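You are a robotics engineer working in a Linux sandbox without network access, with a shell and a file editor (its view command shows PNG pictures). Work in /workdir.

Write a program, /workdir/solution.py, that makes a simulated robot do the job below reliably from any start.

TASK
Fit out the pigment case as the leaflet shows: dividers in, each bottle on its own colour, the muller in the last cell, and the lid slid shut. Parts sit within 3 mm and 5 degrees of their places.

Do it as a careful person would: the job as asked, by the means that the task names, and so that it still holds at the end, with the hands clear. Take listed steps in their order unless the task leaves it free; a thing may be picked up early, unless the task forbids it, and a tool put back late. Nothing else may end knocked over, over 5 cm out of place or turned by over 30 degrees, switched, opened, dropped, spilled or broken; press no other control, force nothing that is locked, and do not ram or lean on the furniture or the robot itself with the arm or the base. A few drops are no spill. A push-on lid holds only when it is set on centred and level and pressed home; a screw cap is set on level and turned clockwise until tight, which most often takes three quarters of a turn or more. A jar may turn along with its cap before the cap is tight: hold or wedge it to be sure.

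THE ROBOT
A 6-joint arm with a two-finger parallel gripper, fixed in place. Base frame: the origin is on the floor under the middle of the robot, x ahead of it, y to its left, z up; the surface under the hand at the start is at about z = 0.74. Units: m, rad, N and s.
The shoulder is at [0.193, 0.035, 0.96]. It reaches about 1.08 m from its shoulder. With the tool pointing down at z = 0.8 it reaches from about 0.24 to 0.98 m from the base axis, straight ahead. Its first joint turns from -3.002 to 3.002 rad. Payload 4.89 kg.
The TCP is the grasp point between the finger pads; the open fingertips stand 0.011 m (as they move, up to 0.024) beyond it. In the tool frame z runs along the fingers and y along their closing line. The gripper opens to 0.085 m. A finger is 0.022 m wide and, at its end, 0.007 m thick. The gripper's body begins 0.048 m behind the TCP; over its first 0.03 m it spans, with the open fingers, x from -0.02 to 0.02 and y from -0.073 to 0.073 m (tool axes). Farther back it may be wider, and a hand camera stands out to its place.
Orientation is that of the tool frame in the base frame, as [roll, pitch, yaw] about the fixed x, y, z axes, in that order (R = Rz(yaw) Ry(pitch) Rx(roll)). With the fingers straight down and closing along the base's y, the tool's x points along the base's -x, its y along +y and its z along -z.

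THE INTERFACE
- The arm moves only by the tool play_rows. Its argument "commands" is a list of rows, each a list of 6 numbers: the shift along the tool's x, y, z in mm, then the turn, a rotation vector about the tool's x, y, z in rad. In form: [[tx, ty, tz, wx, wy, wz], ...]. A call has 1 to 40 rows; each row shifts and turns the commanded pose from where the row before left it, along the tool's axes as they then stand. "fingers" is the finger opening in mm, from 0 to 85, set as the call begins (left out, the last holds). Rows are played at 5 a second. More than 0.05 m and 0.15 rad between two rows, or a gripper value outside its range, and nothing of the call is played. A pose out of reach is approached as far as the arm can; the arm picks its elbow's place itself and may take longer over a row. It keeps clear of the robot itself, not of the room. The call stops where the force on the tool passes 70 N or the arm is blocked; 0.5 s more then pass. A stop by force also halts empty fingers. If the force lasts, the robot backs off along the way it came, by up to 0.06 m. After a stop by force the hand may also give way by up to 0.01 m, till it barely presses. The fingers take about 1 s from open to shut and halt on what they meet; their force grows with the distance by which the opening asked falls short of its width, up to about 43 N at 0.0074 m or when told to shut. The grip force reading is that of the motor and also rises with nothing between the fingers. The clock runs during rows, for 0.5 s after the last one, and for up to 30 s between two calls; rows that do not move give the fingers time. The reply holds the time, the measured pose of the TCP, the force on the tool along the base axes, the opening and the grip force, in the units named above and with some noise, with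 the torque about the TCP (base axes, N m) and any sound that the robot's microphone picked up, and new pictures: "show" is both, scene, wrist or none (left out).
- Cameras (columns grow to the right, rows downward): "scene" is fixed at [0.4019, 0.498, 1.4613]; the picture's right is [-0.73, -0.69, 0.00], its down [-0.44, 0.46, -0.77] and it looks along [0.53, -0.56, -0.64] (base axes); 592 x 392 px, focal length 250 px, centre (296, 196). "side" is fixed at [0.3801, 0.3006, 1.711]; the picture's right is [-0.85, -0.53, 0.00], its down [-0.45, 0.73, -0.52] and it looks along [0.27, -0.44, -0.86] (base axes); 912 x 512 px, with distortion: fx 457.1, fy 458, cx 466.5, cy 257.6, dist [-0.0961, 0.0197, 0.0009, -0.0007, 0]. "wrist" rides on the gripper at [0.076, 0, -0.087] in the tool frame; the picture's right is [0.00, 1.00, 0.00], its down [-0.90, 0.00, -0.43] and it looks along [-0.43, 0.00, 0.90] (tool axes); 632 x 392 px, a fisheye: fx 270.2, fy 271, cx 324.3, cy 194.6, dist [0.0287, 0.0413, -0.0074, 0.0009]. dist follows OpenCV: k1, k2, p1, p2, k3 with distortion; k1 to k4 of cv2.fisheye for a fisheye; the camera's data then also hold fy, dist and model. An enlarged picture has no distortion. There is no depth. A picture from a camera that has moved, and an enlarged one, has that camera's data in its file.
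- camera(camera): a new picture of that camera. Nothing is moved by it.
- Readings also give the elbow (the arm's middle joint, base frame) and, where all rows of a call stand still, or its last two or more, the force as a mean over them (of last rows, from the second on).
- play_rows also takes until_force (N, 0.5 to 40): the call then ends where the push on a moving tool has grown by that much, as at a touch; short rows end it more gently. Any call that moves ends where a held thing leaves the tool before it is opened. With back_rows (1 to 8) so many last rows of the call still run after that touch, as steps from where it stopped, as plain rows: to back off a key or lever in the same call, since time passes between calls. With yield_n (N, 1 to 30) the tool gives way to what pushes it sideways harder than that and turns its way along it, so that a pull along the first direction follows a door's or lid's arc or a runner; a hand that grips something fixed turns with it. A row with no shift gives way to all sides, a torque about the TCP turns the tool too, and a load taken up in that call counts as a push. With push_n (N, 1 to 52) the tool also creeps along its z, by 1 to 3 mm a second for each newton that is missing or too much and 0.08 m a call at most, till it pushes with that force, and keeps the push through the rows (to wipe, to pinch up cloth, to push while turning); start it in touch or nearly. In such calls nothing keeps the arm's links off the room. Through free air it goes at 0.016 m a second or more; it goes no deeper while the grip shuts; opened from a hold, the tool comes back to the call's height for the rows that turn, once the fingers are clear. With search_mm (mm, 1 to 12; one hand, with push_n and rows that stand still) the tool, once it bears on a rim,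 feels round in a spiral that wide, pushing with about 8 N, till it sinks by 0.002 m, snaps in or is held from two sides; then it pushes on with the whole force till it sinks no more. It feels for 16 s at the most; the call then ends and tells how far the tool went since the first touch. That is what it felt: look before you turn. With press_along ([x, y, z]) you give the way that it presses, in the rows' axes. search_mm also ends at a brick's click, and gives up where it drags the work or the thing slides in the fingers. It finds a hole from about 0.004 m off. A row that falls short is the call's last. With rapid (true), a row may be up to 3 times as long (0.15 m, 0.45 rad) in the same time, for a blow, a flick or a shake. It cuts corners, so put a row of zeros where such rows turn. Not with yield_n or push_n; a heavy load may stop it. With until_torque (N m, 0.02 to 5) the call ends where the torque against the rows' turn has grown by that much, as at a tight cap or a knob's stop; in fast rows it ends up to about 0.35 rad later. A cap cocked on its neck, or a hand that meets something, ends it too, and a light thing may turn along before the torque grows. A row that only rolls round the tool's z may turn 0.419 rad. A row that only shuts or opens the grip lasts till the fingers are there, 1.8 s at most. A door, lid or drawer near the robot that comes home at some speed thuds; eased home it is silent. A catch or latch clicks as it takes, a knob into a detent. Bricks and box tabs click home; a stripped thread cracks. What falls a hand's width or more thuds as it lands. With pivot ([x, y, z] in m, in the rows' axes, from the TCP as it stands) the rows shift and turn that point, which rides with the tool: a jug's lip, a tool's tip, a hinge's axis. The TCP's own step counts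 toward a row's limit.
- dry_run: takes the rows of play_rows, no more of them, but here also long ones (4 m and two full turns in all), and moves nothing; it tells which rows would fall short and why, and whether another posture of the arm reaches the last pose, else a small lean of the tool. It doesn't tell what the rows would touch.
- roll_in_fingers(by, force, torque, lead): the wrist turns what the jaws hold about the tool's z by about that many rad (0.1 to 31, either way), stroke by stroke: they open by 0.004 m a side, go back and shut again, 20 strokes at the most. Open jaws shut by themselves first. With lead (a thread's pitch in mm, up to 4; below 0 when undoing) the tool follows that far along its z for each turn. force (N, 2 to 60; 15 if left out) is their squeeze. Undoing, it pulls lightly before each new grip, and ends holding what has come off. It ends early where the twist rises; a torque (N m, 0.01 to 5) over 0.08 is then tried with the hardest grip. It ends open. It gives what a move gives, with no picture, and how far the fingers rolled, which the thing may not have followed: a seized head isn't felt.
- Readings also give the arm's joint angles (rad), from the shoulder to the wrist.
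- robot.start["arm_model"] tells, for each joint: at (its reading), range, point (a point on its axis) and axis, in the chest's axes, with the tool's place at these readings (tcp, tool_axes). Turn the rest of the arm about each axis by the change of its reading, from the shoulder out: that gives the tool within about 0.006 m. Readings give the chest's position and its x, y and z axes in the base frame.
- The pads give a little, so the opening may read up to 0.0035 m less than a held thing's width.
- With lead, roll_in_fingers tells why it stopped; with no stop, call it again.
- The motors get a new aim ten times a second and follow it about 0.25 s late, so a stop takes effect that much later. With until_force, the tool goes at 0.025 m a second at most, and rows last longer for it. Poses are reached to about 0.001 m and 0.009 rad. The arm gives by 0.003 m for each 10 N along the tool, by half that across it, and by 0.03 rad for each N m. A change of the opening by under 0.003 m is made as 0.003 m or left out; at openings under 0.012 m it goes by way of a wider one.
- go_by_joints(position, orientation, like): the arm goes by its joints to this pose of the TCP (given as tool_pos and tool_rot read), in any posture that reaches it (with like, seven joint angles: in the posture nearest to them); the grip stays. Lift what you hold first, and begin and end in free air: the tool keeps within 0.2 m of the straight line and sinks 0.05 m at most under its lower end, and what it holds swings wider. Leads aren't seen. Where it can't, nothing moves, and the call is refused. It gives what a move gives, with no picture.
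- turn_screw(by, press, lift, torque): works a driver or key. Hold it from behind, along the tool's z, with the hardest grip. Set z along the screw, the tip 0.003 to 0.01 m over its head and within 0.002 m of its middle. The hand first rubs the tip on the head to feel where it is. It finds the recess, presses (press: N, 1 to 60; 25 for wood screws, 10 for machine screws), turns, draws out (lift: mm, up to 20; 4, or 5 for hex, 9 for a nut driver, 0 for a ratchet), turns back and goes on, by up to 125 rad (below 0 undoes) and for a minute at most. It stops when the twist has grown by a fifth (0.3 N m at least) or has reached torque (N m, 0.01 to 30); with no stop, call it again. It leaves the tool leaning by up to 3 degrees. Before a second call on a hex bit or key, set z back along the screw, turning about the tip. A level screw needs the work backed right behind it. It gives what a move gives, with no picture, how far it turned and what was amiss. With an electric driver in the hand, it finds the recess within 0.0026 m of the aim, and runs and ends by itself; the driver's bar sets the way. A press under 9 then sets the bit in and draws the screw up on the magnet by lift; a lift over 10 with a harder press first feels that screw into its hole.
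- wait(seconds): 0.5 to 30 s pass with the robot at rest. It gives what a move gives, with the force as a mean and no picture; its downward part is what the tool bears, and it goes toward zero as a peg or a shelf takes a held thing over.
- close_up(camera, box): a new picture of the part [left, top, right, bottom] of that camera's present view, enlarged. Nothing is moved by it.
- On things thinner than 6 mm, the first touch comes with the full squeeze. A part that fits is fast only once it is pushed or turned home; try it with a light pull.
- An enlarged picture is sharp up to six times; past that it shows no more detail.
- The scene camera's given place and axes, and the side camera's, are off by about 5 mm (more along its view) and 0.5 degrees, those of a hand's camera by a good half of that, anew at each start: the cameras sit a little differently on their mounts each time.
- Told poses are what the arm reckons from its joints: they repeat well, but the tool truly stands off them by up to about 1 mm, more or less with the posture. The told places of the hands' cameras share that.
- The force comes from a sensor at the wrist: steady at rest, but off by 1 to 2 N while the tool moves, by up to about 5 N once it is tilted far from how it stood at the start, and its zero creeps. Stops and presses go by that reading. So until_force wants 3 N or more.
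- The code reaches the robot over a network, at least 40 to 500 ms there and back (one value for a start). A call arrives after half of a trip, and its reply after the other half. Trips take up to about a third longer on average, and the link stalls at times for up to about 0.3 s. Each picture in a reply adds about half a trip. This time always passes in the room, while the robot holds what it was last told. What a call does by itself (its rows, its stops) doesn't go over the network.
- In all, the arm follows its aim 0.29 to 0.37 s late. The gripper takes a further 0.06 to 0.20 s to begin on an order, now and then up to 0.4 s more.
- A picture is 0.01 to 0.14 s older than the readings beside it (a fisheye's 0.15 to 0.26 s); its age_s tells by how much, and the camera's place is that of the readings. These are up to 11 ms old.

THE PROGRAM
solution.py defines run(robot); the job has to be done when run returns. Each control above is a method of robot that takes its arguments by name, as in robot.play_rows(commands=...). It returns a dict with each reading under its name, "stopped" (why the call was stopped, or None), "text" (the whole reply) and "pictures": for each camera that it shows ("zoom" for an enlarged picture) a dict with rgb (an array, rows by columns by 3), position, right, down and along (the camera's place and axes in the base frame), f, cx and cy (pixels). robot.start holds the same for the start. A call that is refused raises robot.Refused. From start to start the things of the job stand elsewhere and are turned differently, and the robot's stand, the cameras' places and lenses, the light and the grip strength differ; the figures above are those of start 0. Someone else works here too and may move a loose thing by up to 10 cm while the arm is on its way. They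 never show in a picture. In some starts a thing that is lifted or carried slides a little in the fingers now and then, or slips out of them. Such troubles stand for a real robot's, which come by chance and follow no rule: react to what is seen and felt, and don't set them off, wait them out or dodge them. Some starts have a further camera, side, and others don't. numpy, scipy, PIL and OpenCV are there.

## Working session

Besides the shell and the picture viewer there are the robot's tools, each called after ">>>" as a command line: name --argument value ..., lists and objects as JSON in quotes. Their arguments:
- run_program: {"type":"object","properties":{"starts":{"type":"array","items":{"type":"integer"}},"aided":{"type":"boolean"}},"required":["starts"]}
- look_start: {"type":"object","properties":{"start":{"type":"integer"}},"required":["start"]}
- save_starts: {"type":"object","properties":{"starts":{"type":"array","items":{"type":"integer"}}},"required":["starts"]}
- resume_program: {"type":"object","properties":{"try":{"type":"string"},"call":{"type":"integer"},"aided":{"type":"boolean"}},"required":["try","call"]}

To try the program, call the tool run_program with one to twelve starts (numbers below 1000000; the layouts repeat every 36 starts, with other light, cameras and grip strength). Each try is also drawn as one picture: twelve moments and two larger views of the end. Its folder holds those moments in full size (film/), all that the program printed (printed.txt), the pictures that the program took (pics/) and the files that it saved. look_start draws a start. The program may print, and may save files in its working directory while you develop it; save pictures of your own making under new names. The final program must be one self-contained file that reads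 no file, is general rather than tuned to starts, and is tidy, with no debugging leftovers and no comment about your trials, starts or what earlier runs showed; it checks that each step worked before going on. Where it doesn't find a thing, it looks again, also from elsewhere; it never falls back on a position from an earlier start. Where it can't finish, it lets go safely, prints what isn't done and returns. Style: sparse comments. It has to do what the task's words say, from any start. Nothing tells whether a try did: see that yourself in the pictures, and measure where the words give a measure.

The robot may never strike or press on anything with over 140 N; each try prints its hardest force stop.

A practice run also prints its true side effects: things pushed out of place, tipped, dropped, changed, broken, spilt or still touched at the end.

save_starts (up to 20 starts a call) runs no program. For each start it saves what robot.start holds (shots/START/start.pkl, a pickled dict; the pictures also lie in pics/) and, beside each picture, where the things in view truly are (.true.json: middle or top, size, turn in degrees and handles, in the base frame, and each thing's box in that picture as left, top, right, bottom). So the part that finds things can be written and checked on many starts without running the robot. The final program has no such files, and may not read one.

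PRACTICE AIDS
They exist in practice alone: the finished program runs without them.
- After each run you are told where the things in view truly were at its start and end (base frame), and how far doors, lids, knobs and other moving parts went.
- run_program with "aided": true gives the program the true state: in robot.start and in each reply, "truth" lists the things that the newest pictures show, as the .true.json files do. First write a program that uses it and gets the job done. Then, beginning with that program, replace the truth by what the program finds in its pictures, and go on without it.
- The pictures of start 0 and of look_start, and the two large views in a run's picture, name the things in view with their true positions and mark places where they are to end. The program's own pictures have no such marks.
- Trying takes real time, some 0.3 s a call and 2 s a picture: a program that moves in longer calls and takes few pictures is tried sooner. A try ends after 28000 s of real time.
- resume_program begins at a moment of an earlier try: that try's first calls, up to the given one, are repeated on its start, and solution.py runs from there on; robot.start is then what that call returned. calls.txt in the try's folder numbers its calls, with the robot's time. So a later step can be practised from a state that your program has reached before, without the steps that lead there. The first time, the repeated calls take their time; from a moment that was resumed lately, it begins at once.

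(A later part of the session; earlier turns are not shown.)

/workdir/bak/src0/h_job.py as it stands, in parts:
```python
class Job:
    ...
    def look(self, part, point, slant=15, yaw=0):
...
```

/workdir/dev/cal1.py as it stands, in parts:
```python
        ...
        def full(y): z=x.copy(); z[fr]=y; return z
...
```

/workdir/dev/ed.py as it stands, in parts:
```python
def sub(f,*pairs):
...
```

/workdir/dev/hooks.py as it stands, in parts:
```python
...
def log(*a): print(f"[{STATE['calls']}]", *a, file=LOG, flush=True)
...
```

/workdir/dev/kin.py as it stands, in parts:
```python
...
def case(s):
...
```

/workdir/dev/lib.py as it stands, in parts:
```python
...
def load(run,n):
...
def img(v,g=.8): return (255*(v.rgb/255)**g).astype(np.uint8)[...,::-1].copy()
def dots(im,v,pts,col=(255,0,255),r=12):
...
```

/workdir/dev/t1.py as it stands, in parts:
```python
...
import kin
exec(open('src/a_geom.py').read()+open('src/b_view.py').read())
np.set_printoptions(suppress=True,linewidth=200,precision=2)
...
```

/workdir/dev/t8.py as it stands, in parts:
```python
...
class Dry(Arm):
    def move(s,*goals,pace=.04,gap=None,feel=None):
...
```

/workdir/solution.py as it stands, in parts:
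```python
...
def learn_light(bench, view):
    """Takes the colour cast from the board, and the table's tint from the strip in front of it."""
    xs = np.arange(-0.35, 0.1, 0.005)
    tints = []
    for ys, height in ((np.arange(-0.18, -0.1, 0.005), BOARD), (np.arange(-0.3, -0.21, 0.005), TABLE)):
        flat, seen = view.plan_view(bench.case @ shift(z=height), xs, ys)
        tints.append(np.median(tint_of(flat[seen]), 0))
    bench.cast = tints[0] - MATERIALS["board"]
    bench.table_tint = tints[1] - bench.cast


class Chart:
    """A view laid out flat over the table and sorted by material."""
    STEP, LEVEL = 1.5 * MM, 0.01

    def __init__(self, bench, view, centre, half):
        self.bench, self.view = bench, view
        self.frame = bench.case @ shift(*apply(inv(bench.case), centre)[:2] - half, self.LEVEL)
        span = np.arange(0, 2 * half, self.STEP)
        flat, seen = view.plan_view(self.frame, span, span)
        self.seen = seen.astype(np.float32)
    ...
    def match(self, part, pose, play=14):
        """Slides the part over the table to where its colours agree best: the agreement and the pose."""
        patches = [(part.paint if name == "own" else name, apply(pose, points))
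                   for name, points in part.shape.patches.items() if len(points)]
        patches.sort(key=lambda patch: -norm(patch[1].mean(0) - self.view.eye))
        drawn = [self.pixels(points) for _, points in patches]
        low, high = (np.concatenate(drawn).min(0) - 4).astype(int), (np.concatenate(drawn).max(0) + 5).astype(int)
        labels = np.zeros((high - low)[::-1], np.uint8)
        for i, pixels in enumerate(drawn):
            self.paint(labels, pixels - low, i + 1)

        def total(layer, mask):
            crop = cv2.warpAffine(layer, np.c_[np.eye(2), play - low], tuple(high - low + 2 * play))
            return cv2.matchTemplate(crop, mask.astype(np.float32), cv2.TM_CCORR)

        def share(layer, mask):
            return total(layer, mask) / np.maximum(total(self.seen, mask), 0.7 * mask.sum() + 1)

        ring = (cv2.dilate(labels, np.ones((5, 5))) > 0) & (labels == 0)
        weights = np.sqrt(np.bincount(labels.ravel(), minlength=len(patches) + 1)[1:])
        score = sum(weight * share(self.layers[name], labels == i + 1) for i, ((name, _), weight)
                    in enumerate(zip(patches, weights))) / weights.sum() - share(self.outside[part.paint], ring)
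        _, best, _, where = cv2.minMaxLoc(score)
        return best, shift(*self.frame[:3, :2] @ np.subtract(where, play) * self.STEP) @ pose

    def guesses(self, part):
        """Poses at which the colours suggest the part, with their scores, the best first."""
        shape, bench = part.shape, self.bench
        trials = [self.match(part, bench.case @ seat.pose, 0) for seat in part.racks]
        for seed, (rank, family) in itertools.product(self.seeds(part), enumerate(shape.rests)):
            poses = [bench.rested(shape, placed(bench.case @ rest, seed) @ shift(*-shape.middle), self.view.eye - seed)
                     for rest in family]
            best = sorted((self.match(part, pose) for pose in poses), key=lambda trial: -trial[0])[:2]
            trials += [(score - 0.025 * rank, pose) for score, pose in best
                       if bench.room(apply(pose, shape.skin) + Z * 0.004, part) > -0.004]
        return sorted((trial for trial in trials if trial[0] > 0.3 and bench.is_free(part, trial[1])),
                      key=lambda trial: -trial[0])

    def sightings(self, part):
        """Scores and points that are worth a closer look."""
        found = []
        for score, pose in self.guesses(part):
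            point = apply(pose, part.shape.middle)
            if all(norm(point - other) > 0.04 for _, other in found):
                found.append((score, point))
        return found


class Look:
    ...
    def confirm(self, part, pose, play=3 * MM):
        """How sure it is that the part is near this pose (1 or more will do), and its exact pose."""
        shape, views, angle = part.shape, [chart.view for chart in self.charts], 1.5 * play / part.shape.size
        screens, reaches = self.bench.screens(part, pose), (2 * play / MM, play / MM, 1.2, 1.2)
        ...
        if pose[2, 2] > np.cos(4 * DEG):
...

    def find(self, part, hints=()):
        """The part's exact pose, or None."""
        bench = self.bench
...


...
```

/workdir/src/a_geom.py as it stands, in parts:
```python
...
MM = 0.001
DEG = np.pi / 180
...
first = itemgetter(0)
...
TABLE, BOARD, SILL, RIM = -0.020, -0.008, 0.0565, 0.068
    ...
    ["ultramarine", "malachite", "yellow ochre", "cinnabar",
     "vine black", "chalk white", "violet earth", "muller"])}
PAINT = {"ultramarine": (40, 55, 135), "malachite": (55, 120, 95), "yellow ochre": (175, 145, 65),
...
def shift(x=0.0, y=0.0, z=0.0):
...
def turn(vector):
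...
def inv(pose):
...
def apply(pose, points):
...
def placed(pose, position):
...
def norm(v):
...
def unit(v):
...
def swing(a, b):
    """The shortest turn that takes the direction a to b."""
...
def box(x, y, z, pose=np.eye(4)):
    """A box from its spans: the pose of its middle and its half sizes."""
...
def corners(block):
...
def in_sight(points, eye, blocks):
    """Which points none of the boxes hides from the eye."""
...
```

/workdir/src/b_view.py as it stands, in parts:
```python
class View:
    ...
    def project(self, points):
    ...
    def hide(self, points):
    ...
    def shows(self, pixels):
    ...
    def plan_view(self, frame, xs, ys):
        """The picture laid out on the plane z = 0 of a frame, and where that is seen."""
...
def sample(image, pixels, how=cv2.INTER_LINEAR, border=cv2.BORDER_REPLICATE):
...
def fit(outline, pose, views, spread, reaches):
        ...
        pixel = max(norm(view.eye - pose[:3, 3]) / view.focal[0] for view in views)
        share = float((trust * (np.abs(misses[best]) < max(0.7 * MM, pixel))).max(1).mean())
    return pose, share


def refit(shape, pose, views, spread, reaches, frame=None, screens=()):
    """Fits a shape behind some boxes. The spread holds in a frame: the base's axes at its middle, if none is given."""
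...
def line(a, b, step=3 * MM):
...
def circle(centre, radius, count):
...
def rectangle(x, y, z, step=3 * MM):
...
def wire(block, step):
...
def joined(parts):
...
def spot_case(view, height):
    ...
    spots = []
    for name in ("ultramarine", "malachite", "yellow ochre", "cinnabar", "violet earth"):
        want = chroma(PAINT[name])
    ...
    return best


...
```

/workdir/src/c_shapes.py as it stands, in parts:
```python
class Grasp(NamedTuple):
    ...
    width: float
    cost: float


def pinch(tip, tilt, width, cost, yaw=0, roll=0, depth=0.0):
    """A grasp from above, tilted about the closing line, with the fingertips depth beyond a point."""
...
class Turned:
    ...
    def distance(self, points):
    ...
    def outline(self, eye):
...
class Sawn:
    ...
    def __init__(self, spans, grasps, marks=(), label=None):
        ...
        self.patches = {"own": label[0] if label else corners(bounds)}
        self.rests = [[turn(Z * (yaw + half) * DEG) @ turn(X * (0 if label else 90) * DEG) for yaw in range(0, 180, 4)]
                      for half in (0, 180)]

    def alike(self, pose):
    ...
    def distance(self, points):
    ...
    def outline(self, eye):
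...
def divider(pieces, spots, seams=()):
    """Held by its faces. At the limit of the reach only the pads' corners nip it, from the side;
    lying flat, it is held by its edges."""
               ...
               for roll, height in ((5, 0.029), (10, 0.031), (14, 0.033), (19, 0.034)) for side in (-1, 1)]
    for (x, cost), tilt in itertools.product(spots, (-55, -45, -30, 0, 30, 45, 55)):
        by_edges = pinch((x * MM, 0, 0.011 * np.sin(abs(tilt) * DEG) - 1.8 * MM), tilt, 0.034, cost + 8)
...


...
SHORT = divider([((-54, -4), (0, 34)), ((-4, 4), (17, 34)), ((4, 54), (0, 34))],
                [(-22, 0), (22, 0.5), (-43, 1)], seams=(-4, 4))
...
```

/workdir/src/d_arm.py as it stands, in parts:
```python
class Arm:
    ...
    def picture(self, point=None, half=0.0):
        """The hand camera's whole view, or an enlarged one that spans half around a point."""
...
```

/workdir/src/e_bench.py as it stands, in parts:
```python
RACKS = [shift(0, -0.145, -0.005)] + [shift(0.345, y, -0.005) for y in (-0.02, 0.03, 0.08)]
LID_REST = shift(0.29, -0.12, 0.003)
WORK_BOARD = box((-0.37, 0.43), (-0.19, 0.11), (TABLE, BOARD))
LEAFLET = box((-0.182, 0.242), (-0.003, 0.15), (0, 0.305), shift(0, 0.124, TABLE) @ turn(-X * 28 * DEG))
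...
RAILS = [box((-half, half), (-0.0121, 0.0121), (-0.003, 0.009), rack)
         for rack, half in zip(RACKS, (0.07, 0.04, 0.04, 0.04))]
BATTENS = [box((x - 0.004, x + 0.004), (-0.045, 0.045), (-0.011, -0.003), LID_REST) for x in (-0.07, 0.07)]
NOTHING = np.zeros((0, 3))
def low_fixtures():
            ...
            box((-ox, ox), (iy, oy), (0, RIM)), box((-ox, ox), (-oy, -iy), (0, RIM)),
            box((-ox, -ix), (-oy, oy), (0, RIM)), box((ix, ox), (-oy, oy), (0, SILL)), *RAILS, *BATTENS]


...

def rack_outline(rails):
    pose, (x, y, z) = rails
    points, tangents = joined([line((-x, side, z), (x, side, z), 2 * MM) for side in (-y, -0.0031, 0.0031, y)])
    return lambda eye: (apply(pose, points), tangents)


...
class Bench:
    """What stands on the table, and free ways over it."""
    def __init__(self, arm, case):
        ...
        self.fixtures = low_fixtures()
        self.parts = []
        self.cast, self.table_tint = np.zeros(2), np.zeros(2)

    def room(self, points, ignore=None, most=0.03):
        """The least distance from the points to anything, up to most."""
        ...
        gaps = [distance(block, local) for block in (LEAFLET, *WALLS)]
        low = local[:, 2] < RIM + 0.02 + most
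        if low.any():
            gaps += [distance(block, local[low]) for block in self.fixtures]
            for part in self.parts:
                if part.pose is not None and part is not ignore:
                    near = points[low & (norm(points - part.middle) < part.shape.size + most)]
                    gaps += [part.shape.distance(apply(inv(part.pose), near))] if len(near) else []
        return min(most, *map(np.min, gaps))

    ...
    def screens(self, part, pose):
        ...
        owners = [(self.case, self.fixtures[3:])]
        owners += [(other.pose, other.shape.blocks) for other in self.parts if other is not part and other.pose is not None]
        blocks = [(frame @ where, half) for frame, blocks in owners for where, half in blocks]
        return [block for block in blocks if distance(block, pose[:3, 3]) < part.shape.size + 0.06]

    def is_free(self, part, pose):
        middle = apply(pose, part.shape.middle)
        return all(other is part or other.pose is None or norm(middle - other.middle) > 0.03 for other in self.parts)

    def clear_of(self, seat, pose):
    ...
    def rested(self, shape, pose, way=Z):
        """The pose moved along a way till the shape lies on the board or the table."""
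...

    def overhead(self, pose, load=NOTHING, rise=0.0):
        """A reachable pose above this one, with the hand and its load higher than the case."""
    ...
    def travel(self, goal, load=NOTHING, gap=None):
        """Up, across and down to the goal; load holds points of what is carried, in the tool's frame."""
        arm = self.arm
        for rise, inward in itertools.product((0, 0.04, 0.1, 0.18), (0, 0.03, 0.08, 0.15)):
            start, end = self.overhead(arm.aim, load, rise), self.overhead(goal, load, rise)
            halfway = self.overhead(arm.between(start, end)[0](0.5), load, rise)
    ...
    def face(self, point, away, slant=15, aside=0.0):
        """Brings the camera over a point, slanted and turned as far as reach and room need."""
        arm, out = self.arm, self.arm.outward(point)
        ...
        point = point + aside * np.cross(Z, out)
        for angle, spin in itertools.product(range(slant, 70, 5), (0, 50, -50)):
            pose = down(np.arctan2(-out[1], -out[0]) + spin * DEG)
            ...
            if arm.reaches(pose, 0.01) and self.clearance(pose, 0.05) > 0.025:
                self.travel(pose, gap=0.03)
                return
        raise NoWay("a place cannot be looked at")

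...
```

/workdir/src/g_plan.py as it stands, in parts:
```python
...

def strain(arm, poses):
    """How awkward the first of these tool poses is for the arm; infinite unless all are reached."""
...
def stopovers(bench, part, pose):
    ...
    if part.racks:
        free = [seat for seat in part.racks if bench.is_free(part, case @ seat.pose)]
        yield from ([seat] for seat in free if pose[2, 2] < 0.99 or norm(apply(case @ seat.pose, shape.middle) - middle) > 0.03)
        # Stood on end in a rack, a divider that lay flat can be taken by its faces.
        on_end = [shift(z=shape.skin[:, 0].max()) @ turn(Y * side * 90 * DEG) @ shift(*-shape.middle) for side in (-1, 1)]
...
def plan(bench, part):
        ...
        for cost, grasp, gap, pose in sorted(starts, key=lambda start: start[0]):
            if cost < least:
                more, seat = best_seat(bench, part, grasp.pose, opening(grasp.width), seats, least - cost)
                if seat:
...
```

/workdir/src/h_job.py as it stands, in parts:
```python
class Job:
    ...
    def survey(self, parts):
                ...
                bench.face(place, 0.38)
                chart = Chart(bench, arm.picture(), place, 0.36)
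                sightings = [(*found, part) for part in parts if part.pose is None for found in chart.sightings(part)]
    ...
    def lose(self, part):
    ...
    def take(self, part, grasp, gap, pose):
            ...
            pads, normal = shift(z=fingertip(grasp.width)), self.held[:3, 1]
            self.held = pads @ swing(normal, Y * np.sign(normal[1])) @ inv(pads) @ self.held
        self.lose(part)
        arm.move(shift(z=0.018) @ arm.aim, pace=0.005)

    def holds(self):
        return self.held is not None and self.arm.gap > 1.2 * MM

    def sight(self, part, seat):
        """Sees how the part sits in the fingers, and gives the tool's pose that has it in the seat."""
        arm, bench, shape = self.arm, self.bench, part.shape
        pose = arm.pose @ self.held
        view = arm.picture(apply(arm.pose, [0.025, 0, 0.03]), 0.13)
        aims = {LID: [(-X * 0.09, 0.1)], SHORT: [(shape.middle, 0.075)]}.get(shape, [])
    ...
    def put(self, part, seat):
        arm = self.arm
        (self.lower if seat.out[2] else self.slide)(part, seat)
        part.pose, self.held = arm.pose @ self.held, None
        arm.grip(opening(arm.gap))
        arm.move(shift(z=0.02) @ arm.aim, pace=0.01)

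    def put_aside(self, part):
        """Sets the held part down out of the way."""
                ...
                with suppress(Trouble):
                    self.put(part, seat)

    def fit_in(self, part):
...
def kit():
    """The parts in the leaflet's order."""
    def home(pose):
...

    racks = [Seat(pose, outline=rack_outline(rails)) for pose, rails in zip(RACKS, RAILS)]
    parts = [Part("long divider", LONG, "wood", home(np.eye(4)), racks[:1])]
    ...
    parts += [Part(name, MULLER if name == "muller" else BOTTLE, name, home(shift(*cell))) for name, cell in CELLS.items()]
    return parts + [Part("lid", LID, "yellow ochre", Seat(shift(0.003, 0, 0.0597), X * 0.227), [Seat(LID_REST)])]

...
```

```bash
cd /workdir && cat > src/f_find.py <<'E'


# Logarithms of red and of blue over green, in white light.
PIGMENTS = {"ultramarine": (-0.13, 0.6), "malachite": (-0.48, -0.28), "yellow ochre": (0.24, -0.9),
            "cinnabar": (0.75, -0.2), "violet earth": (0.31, 0.47)}
MATERIALS = {"grey": (0, 0), "board": (0.07, -0.125), "wood": (0.16, -0.3), "walnut": (0.24, -0.145)}


def tint_of(rgb):
    tone = np.log(rgb + 8)
    return tone[..., ::2] - tone[..., 1:2]


def learn_light(bench, view):
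    """Takes the colour cast from the board, and the table's tint from the strip in front of it."""
    xs = np.arange(-0.35, 0.1, 0.005)
    tints = []
    for ys, height in ((np.arange(-0.18, -0.1, 0.005), BOARD), (np.arange(-0.3, -0.21, 0.005), TABLE)):
        flat, seen = view.plan_view(bench.case @ shift(z=height), xs, ys)
        tints.append(np.median(tint_of(flat[seen]), 0))
    bench.cast = tints[0] - MATERIALS["board"]
    bench.table_tint = tints[1] - bench.cast


def materials(bench, rgb):
    """For each material, where it is the likeliest."""
    known = [*MATERIALS.items(), ("table", bench.table_tint)]
    known += [(name, np.multiply(tint, depth)) for name, tint in PIGMENTS.items() for depth in (0.55, 1, 1.6)]
    nearest = cKDTree([value for _, value in known]).query(tint_of(rgb) - bench.cast)[1]
    names = np.array([name for name, _ in known])
    return {name: (names == name)[nearest] for name in set(names)}


class Chart:
    """A view laid out flat over the table and sorted by material."""
    STEP, LEVEL = 1.5 * MM, 0.01

    def __init__(self, bench, view, centre, half, skip=()):
        self.bench, self.view = bench, view
        self.frame = bench.case @ shift(*apply(inv(bench.case), centre)[:2] - half, self.LEVEL)
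        span = np.arange(0, 2 * half, self.STEP)
        flat, seen = view.plan_view(self.frame, span, span)
        flat = cv2.GaussianBlur(flat, (0, 0), 0.7)
        self.seen = seen.astype(np.float32)
        self.open = np.zeros_like(self.seen)
        self.paint(self.open, self.pixels(apply(bench.case, rectangle((-0.53, 0.62), (-0.45, 0.32), TABLE)[0])), 1)
        for block in (LEAFLET, *RAILS, *BATTENS, *skip):
            self.paint(self.open, self.pixels(apply(bench.case, np.maximum(wire(block, 0.01), (-1, -1, TABLE)))), 0)
        self.layers = {name: mask * self.seen for name, mask in materials(bench, flat).items()}
        light, ground = np.log(flat + 8).mean(-1), self.layers["board"] + self.layers["table"]
        light -= (cv2.blur(light * ground, (71, 71)) + 0.01 * np.median(light)) / (cv2.blur(ground, (71, 71)) + 0.01)
        for name, low, high in (("chalk white", 0.2, 9), ("vine black", -9, -0.15), ("muller", -0.5, 0.55)):
            self.layers[name] = self.layers["grey"] * np.clip(1 + np.minimum(light - low, high - light) / 0.3, 0, 1)
        self.outside = {name: layer * self.open for name, layer in self.layers.items()}

    def pixels(self, points):
        points, eye = apply(inv(self.frame), points), apply(inv(self.frame), self.view.eye)
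        return (eye + (points - eye) * eye[2] / np.maximum(eye[2] - points[..., 2:], 0.02))[..., :2] / self.STEP

    @staticmethod
    def paint(image, pixels, value):
        cv2.fillConvexPoly(image, cv2.convexHull((pixels * 8).round().astype(np.int32)), value, shift=3)

    def seeds(self, part):
        """How much of the part's colour gathers where, apart from the parts that are known."""
        layer = self.outside[part.paint].copy()
        for other in self.bench.others(part):
            self.paint(layer, self.pixels(apply(other.pose, other.shape.skin)), 0)
        worth = cv2.GaussianBlur(layer, (0, 0), 8) - 0.8 * cv2.blur(layer, (61, 61))
        for _ in range(4):
            _, best, _, where = cv2.minMaxLoc(worth)
            if best > 0.12:
                yield best, apply(self.frame, np.r_[where, 0] * self.STEP)
            cv2.circle(worth, where, 26, 0, -1)

    def match(self, part, pose, play=14):
        """Slides the part over the table to where its colours agree best: the agreement and the pose."""
        patches = [(part.paint if name == "own" else name, apply(pose, points))
                   for name, points in part.shape.patches.items() if len(points)]
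        patches.sort(key=lambda patch: -norm(patch[1].mean(0) - self.view.eye))
        drawn = [np.clip(self.pixels(points), -100, len(self.seen) + 100) for _, points in patches]
        low, high = (np.concatenate(drawn).min(0) - 4).astype(int), (np.concatenate(drawn).max(0) + 5).astype(int)
        labels = np.zeros((high - low)[::-1], np.uint8)
        for i, pixels in enumerate(drawn):
            self.paint(labels, pixels - low, i + 1)

        def total(layer, mask):
            crop = cv2.warpAffine(layer, np.c_[np.eye(2), play - low], tuple(high - low + 2 * play))
            return cv2.matchTemplate(crop, mask.astype(np.float32), cv2.TM_CCORR)

        def share(layer, mask):
            return total(layer, mask) / np.maximum(total(self.seen, mask), 0.7 * mask.sum() + 1)

        ring = (cv2.dilate(labels, np.ones((5, 5))) > 0) & (labels == 0)
        weights = np.sqrt(np.bincount(labels.ravel(), minlength=len(patches) + 1)[1:])
        score = sum(weight * share(self.layers[name], labels == i + 1) for i, ((name, _), weight)
                    in enumerate(zip(patches, weights))) / weights.sum()
        if part.paint != "wood":
            score -= share(self.outside[part.paint], ring)
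        _, best, _, where = cv2.minMaxLoc(score)
        return best, shift(*self.frame[:3, :2] @ np.subtract(where, play) * self.STEP) @ pose

    def guesses(self, part):
        """Poses at which the colours suggest the part, with their scores, the best first."""
        shape, bench, trials = part.shape, self.bench, []
        for (_, seed), (rank, family) in itertools.product(self.seeds(part), enumerate(shape.rests)):
            ray = self.view.eye - seed
            poses = [placed(bench.case @ rest, seed) @ shift(*-shape.middle) for rest in family]
            stages = [[bench.rested(shape, pose, ray) for pose in poses]]
            if not in_sight(seed[None], self.view.eye, [(bench.case @ WHOLE_CASE[0], WHOLE_CASE[1])])[0]:
                stages += [shift(*ray * (height - self.LEVEL) / ray[2]) @ poses for height in (0.026, 0.043, 0.06, 0.08)]
            for stage in stages:
                best = sorted((self.match(part, pose) for pose in stage), key=first)[-2:]
                trials += [(score - 0.025 * rank, pose) for score, pose in best
                           if score - 0.025 * rank > 0.3 and bench.admits(part, pose, 0.008)]
        return sorted(trials, key=first, reverse=True)

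    def sightings(self, part):
        """Scores and points that are worth a closer look."""
        found = []
        spots = [(score, apply(pose, part.shape.middle)) for score, pose in self.guesses(part)]
        for score, point in spots if part.shape.rests else self.seeds(part):
            if all(norm(point - other) > part.shape.size + 0.005 for _, other in found):
                found.append((score, point))
        return found


class Strokes:
    """The straight edges of wood in an enlarged view."""

    def __init__(self, bench, view):
        self.view = view
        shades = [120 * view.tone[..., 0] - 420, 400 * (view.tone[..., 0] - view.tone[..., 2])]
        found = [cv2.createLineSegmentDetector().detect(np.clip(shade, 0, 255).astype(np.uint8))[0] for shade in shades]
        ends = np.array([row for rows in found if rows is not None for row in rows]).reshape(-1, 2, 2)
        run = ends[:, 1] - ends[:, 0]
        spots = ends[:, :1] + run[:, None] * np.linspace(0.1, 0.9, 9)[:, None]
        across = unit(run[:, None, ::-1] * [1, -1])
        sides = np.array([sample(view.rgb, spots + across * k) for k in (-3, 3)]).mean(2)
        clear = materials(bench, sides)["wood"].any(0) & (norm(np.log(sides[0] + 20) - np.log(sides[1] + 20)) > 0.1)
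        length = norm(run) * view.shows(spots).mean(1) * clear
        self.maps = np.full((8, *view.free.shape), 1, np.uint8)
        for (a, b), way in zip(ends[length > 8].round().astype(int), self.way(run[length > 8])):
            for k in (np.floor(way), np.ceil(way)):
                cv2.line(self.maps[int(k) % 8], a, b, 0)
        self.maps = np.exp([-cv2.distanceTransform(each, cv2.DIST_L2, 3) / 5 for each in self.maps])
        self.maps[:, view.free == 0] = 0.25
        longest = ends[np.argsort(-length)[:24]]
        self.rays = np.insert((longest - view.centre) / view.focal, 2, 1, -1) @ view.pose[:3, :3].T

    @staticmethod
    def way(run):
        return np.arctan2(run[..., 1], run[..., 0]) * 8 / np.pi

    def crossed(self, other):
        """The ends in space of the edges that both views may be showing."""
        planes = np.cross(other.rays[:, 0], other.rays[:, 1])
        depth = planes @ (other.view.eye - self.view.eye) / (self.rays @ planes.T + 1e-12)
        return (self.view.eye + self.rays * depth.transpose(2, 0, 1)[..., None]).reshape(-1, 2, 3)

    def support(self, starts, ends):
        """How well each of these lines in space lies on the view's edges."""
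        a, b = self.view.project(starts), self.view.project(ends)
        spots = (a + (b - a) * np.linspace(0.05, 0.95, 10)[:, None, None]).round().astype(int)
        x, y = np.clip(spots, 0, np.subtract(self.view.free.shape[::-1], 1)).transpose(2, 0, 1)
        return self.maps[self.way(b - a).round().astype(int) % 8, y, x].mean(0)


def divider_guesses(bench, views, part):
    """Poses at which a face of the divider has straight edges all round, in all the views."""
    strokes = [Strokes(bench, view) for view in views]
    length, thickness, height = np.ptp(part.shape.skin, axis=0)

    def support(starts, ends):
        return np.mean([each.support(starts, ends) for each in strokes], 0)

    edges = np.concatenate([one.crossed(other) for one, other in itertools.permutations(strokes, 2)])
    level, span = edges[..., 2] - bench.case[2, 3], norm(edges[:, 1] - edges[:, 0])
    likely = (level.min(1) > TABLE - 0.005) & (level.min(1) < 0.1) & (span < length + 0.006)
    edges = edges[np.argsort(-likely.astype(float) * support(edges[:, 0], edges[:, 1]) ** 3 * span)[:100]]
    start, end = np.concatenate([edges, edges[:, ::-1]]).repeat(36, 0).transpose(1, 0, 2)
    along, roll = unit(end - start), np.arange(len(start))[:, None] * 10 * DEG
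    flat = unit(np.cross(along, Z))
    up = flat * np.cos(roll) + np.cross(along, flat) * np.sin(roll)
    ring = [start, start + along * length, start + along * length + up * height, start + up * height]
    scores = sum(weight * support(ring[i - 1], ring[i]) for i, weight in enumerate((1, 2, 1, 2)))
    middles, poses = np.mean(ring, 0), []
    for _ in range(12):
        i = scores.argmax()
        scores[(norm(middles - middles[i]) < 0.006) & (np.abs(up @ up[i]) > 0.95)] = 0
        pose = shift(*middles[i])
        pose[:3, :3] = np.c_[along[i], np.cross(up[i], along[i]), up[i]]
        pose = pose @ shift(y=thickness / 2 * np.sign(pose[:3, 1] @ (middles[i] - views[0].eye)))
        if bench.admits(part, pose @ shift(z=-height / 2), 0.005):
            poses += [pose @ turn(X * angle) @ shift(z=-height / 2) for angle in (0, np.pi)]
    return poses[:8]


class Look:
    """Close pictures of one place, from stations (more slant, offset to the side) or else from where the hand is."""

    def __init__(self, bench, point, half, stations=((10, -0.07), (0, 0.07), (22, 0))):
        self.bench, self.charts, slant = bench, [], 0
        for station in stations or [None]:
            if station:
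                slant = bench.face(point, 0.24, slant + station[0], station[1])
            self.charts.append(Chart(bench, bench.arm.picture(point, half), point, half + 0.05))
        self.views = [chart.view for chart in self.charts]

    def colour(self, part, pose, play=1):
        return np.mean([chart.match(part, pose, play)[0] for chart in self.charts])

    def confirm(self, part, pose, play=3 * MM):
        """How sure it is that the part is near this pose (1 or more will do), and its exact pose."""
        shape, bench, angle = part.shape, self.bench, 1.5 * play / part.shape.size
        screens, reaches = bench.screens(part, pose), (2 * play / MM, play / MM, 1.2, 1.2)
        spread = [play, play, play] + [angle] * 3 if len(self.views) > 1 else [play, play, 0.3 * MM, 0.01, 0.01, angle]
        pose, edges = refit(shape, pose, self.views, spread, reaches, screens=screens)
        if pose[2, 2] > np.cos(2.5 * MM / shape.size):
            about = shift(*apply(pose, shape.middle))
            pose = bench.settled(shape, about @ swing(pose[:3, 2], Z) @ inv(about) @ pose)
            pose, _ = refit(shape, pose, self.views, [play, play, 0.1 * MM, 1e-5, 1e-5, angle], (2, 1.2), screens=screens)
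        colour = self.colour(part, pose)
        self.note = (round(float(colour), 2), round(edges, 2))
        return min((colour + 3 * edges) / 2.5, colour / 0.3) * bench.admits(part, pose, 3.5 * MM), pose

    def find(self, part, hints=()):
        """The part's exact pose, or None."""
        bench = self.bench
        if part.paint == "wood":
            alike = [apply(bench.case, corners((where, half + MM))) for where, half in RAILS + BATTENS]
            alike += [apply(other.pose, other.shape.skin) for other in bench.others(part) if other.paint == "wood"]
            for view, points in itertools.product(self.views, alike):
                view.hide(points)
            poses = divider_guesses(bench, self.views, part)
        else:
            poses = [pose for chart in self.charts for _, pose in chart.guesses(part)[:20]]
            poses = poses[:2] + sorted(poses[2:], key=lambda pose: -self.colour(part, pose, 2))[:6]
        sure, pose = max((self.confirm(part, pose) for pose in [*hints, *poses]), key=first, default=(0, None))
        return pose if sure >= 1 else None
E
cat > /tmp/e.py <<'E'
exec(open('dev/ed.py').read())
block('src/e_bench.py','RAILS =','BATTENS =','''RAILS = [box((-half, half), (side * 0.0031, side * 0.0121), (-0.003, 0.009), rack)
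         for rack, half in zip(RACKS, RACK_HALVES) for side in (-1, 1)]
WHOLE_CASE = box((-0.124, 0.124), (-0.071, 0.071), (BOARD, RIM))
''')
sub('src/e_bench.py','LID_REST = ','RACK_HALVES = (0.07, 0.04, 0.04, 0.04)\nLID_REST = ',
'*RAILS, *BATTENS]','*RAILS, *BATTENS,\n            *[box((-half, half), (-0.004, 0.004), (-0.003, 0), rack) for rack, half in zip(RACKS, RACK_HALVES)]]',
'''def rack_outline(rails):
    pose, (x, y, z) = rails
    points, tangents = joined([line((-x, side, z), (x, side, z), 2 * MM) for side in (-y, -0.0031, 0.0031, y)])
''','''def rack_outline(pose, half):
    points, tangents = joined([line((-half, y, 0.009), (half, y, 0.009)) for y in (-0.0121, -0.0031, 0.0031, 0.0121)])
''','''    def room(self''','''    def others(self, part):
        return [other for other in self.parts if other is not part and other.pose is not None]

    def room(self''','''            for part in self.parts:
                if part.pose is not None and part is not ignore:
                    near = points[low & (norm(points - part.middle) < part.shape.size + most)]
                    gaps += [part.shape.distance(apply(inv(part.pose), near))] if len(near) else []
''','''        for part in self.others(ignore):
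            near = points[norm(points - part.middle) < part.shape.size + most]
            gaps += [part.shape.distance(apply(inv(part.pose), near))] if len(near) else []
''','''            gaps += [distance(block, local[low]) for block in self.fixtures]
''','''            least, greatest = local[low].min(0) - most, local[low].max(0) + most
            gaps += [distance(self.fixtures[i], local[low])
                     for i in np.flatnonzero(((self.spans[:, 0] < greatest) & (self.spans[:, 1] > least)).all(1))]
''','RIM + 0.02 + most','RIM + most','''        self.parts = []
''','''        self.spans = np.array([corners(block)[[0, -1]] for block in self.fixtures])
        self.parts = []
''','for other in self.parts if other is not part and other.pose is not None]\n        blocks','for other in self.others(part)]\n        blocks',
'''        return all(other is part or other.pose is None or norm(middle - other.middle) > 0.03 for other in self.parts)
''','''        return all(other.shape is not part.shape or norm(middle - other.middle) > 0.02 for other in self.others(part))

    def admits(self, part, pose, overlap):
        return self.is_free(part, pose) and self.room(apply(pose, part.shape.skin), part) > -overlap
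''','''    def overhead(self''','''    def settled(self, shape, pose):
        """An upright pose put exactly on what it all but stands on."""
        points = apply(inv(self.case) @ pose, shape.skin)
        foot = points[points[:, 2] < points[:, 2].min() + MM][:, None]
        under = ((self.spans[:, 0] < foot) & (foot < self.spans[:, 1]))[..., :2].all(2).any(0)
        rises = self.spans[under, 1, 2] - points[:, 2].min()
        return shift(z=max(rises[np.abs(rises) < 3.5 * MM], default=0)) @ pose

    def overhead(self''','itertools.product(range(slant, 70, 5), (0, 50, -50))','itertools.product(sorted(range(5, 70, 5), key=lambda angle: abs(angle - slant)), (0, 50, -50))',
'''                self.travel(pose, gap=0.03)
                return
''','''                self.travel(pose, gap=0.03)
                return angle
''','as reach and room need."""','as reach and room need. Gives the slant."""')
sub('src/b_view.py','.max(1).mean())','.max(1).sum() / (len(rows) + 5))')
sub('src/c_shapes.py','''        self.rests = [[turn(Z * (yaw + half) * DEG) @ turn(X * (0 if label else 90) * DEG) for yaw in range(0, 180, 4)]
                      for half in (0, 180)]
''','''        self.rests = [[turn(Z * (yaw + half) * DEG) for yaw in range(0, 180, 4)] for half in (0, 180) if label]
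''','''    cost: float
''','''    cost: float
    lifts: bool = True
''')
block('src/c_shapes.py','    """Held by its faces.','    for (x, cost), tilt','''    """Held by its faces, or lying flat by its edges. Near the limit of the reach it is leant over
    within its rack's play, and beyond that the pads' corners nip it just enough to draw it nearer."""
    grasps = [pinch((x * MM, 0, 0.022), tilt, 0.005, cost + abs(tilt) / 10)
              for x, cost in spots for tilt in range(-55, 56, 5)]
    for side, tilt in itertools.product((-1, 1), (30, 35, 40, 44)):
        x = spots[-1][0] * MM
        grasps += [pinch((x, -side * 0.018 * roll * DEG, 0.024), tilt, 0.005, 6 + roll, roll=side * roll) for roll in (4, 7)]
        grasps += [pinch((x, -side * 3.3 * MM, 0.0335), tilt, 0.005, 10 + roll, roll=side * roll)._replace(lifts=False)
                   for roll in (11, 14, 17, 20)]
''')
sub('src/g_plan.py','''        # Stood on end''','''        yield [seat._replace(pose=seat.pose @ shift(-0.06)) for seat in free if shape is SHORT and on_track(pose, case @ seat.pose)]
        # Stood on end''','if bench.is_free(part, case @ seat.pose)]','if bench.admits(part, case @ seat.pose, MM)]',
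'''            if cost < least:
''','''            if cost < least and (grasp.lifts or all(on_track(pose, bench.case @ seat.pose) for seat in seats)):
''','def strain(','''def on_track(pose, seat):
    """Whether a shift along its length is all that lies between an upright pose and a seat."""
    off = inv(seat) @ pose
    return norm(off[1:3, 3]) < 4 * MM and abs(off[0, 0]) > 0.998 and off[2, 2] > 0.98


def strain(''','''if pose[2, 2] < 0.99 or norm(apply(case @ seat.pose, shape.middle) - middle) > 0.03)''','''if not on_track(pose, case @ seat.pose))''')
sub('src/h_job.py','rack_outline(rails)) for pose, rails in zip(RACKS, RAILS)]','rack_outline(pose, half)) for pose, half in zip(RACKS, RACK_HALVES)]',
'place, 0.36)','place, 0.36, [WHOLE_CASE])',
'''inv(pads) @ self.held
        self.lose(part)
        arm.move(shift(z=0.018) @ arm.aim, pace=0.005)
''','''inv(pads) @ self.held
            self.held[1, 3] = 0
        self.lose(part)

    def lift(self):
        """Lifts the held part clear of a rack, keeping to the plane of the pads."""
        closing = self.arm.aim[:3, 1] * (self.arm.gap < 0.01)
        self.arm.move(shift(*0.018 * (Z - closing * closing[2])) @ self.arm.aim, pace=0.005)

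    def draw(self, way):
        self.arm.move(shift(*way * (X + Y)) @ self.arm.aim, feel=8, pace=0.004)
''','''        arm = self.arm
        (self.lower if seat.out[2] else self.slide)(part, seat)
''','''        (self.lower if seat.out[2] else self.slide)(part, seat)
        self.release(part)

    def release(self, part):
        arm = self.arm
''','''                self.put(part, seat)
            except''','''                if part.racks and on_track(pose, self.bench.case @ seat.pose):
                    self.draw((self.bench.case @ seat.pose - pose)[:3, 3])
                    self.release(part)
                else:
                    self.lift()
                    self.put(part, seat)
            except''')
E
python3 /tmp/e.py && cat >> dev/lib.py <<'E'
def offline(run,ns,half,point,known=()):
    vs=[load(run,n) for n in ns]
    for k in range(9,20):
        v0=load(run,k)
        if v0.fisheye is not None: break
    b=Bench(None,v0.case); learn_light(b,v0); b.case=vs[0].case; b.parts=kit()
    for i,P in known: b.parts[i].pose=b.case@(b.parts[i].home.pose if P is None else P)
    L=Look.__new__(Look); L.bench=b; L.views=vs; L.charts=[Chart(b,v,apply(b.case,point),half+.05) for v in vs]
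    return L,b
def drawn(v,shape,P,w=480):
    im=img(v)
    if P is not None: dots(im,v,apply(P,shape.outline(apply(inv(P),v.eye))[0]),r=18)
    return cv2.resize(im,(w,w*im.shape[0]//im.shape[1]),interpolation=cv2.INTER_AREA)
E
grep -E '^\[(200|202|212|214)\] view' runs/020_start38/log.txt; python3 dev/t8.py "[2,29]" v | cut -c1-420
```

```text
[200] view 67
[202] view 68
[212] view 73
[214] view 74
2: long [0: 0/0 w5 c13.2/9.5] short[0: 15/15 w5 c13.7/10.1][0: 0/0 w5 c13.2/8.5] short[0: 40/40 w5 c12.2/5.9][0: 0/0 w5 c13.2/8.5] short[0: 38/38 w5 c19.1/26.2][0: 36/36 w5 c18.6/7.3][0: 0/0 w5 c13.2/8.5] ultra[20: 6/16 w22 c30.0/3.6] malac[0: 0/0 w22 c30.0/6.2] yello[92: 60/32 w22 c9.3/6.2] cinna[20: 6/16 w22 c30.0/3.6] vine [0: 8/8 w22 c30.0/2.9] chalk[0: 0/0 w22 c30.0/6.2] viole[0: 0/0 w22 c30.0/6.2] mulle[0: 8/8 
29: long [0: 0/0 w5 c13.2/9.5] short[0: 0/0 w5 c13.2/8.5] short[0: 15/15 w5 c13.7/10.1][0: 0/0 w5 c13.2/8.5] short[0: 36/36 w5 c13.4/7.3][0: 0/0 w5 c13.2/8.5] ultra[0: 16/16 w22 c30.0/3.6] malac[0: 0/0 w22 c14.9/6.2] yello[22: 22/0 w22 c30.0/6.2] cinna[92: 60/32 w22 c3.7/5.2] vine [0: 16/16 w22 c30.0/3.6] chalk[0: 0/0 w22 c30.0/6.2] viole[0: 0/0 w22 c30.0/6.2] mulle[22: 6/16 w22 c30.0/3.6] lid[0: 5/5 w18 c12.0/10.1] 
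```

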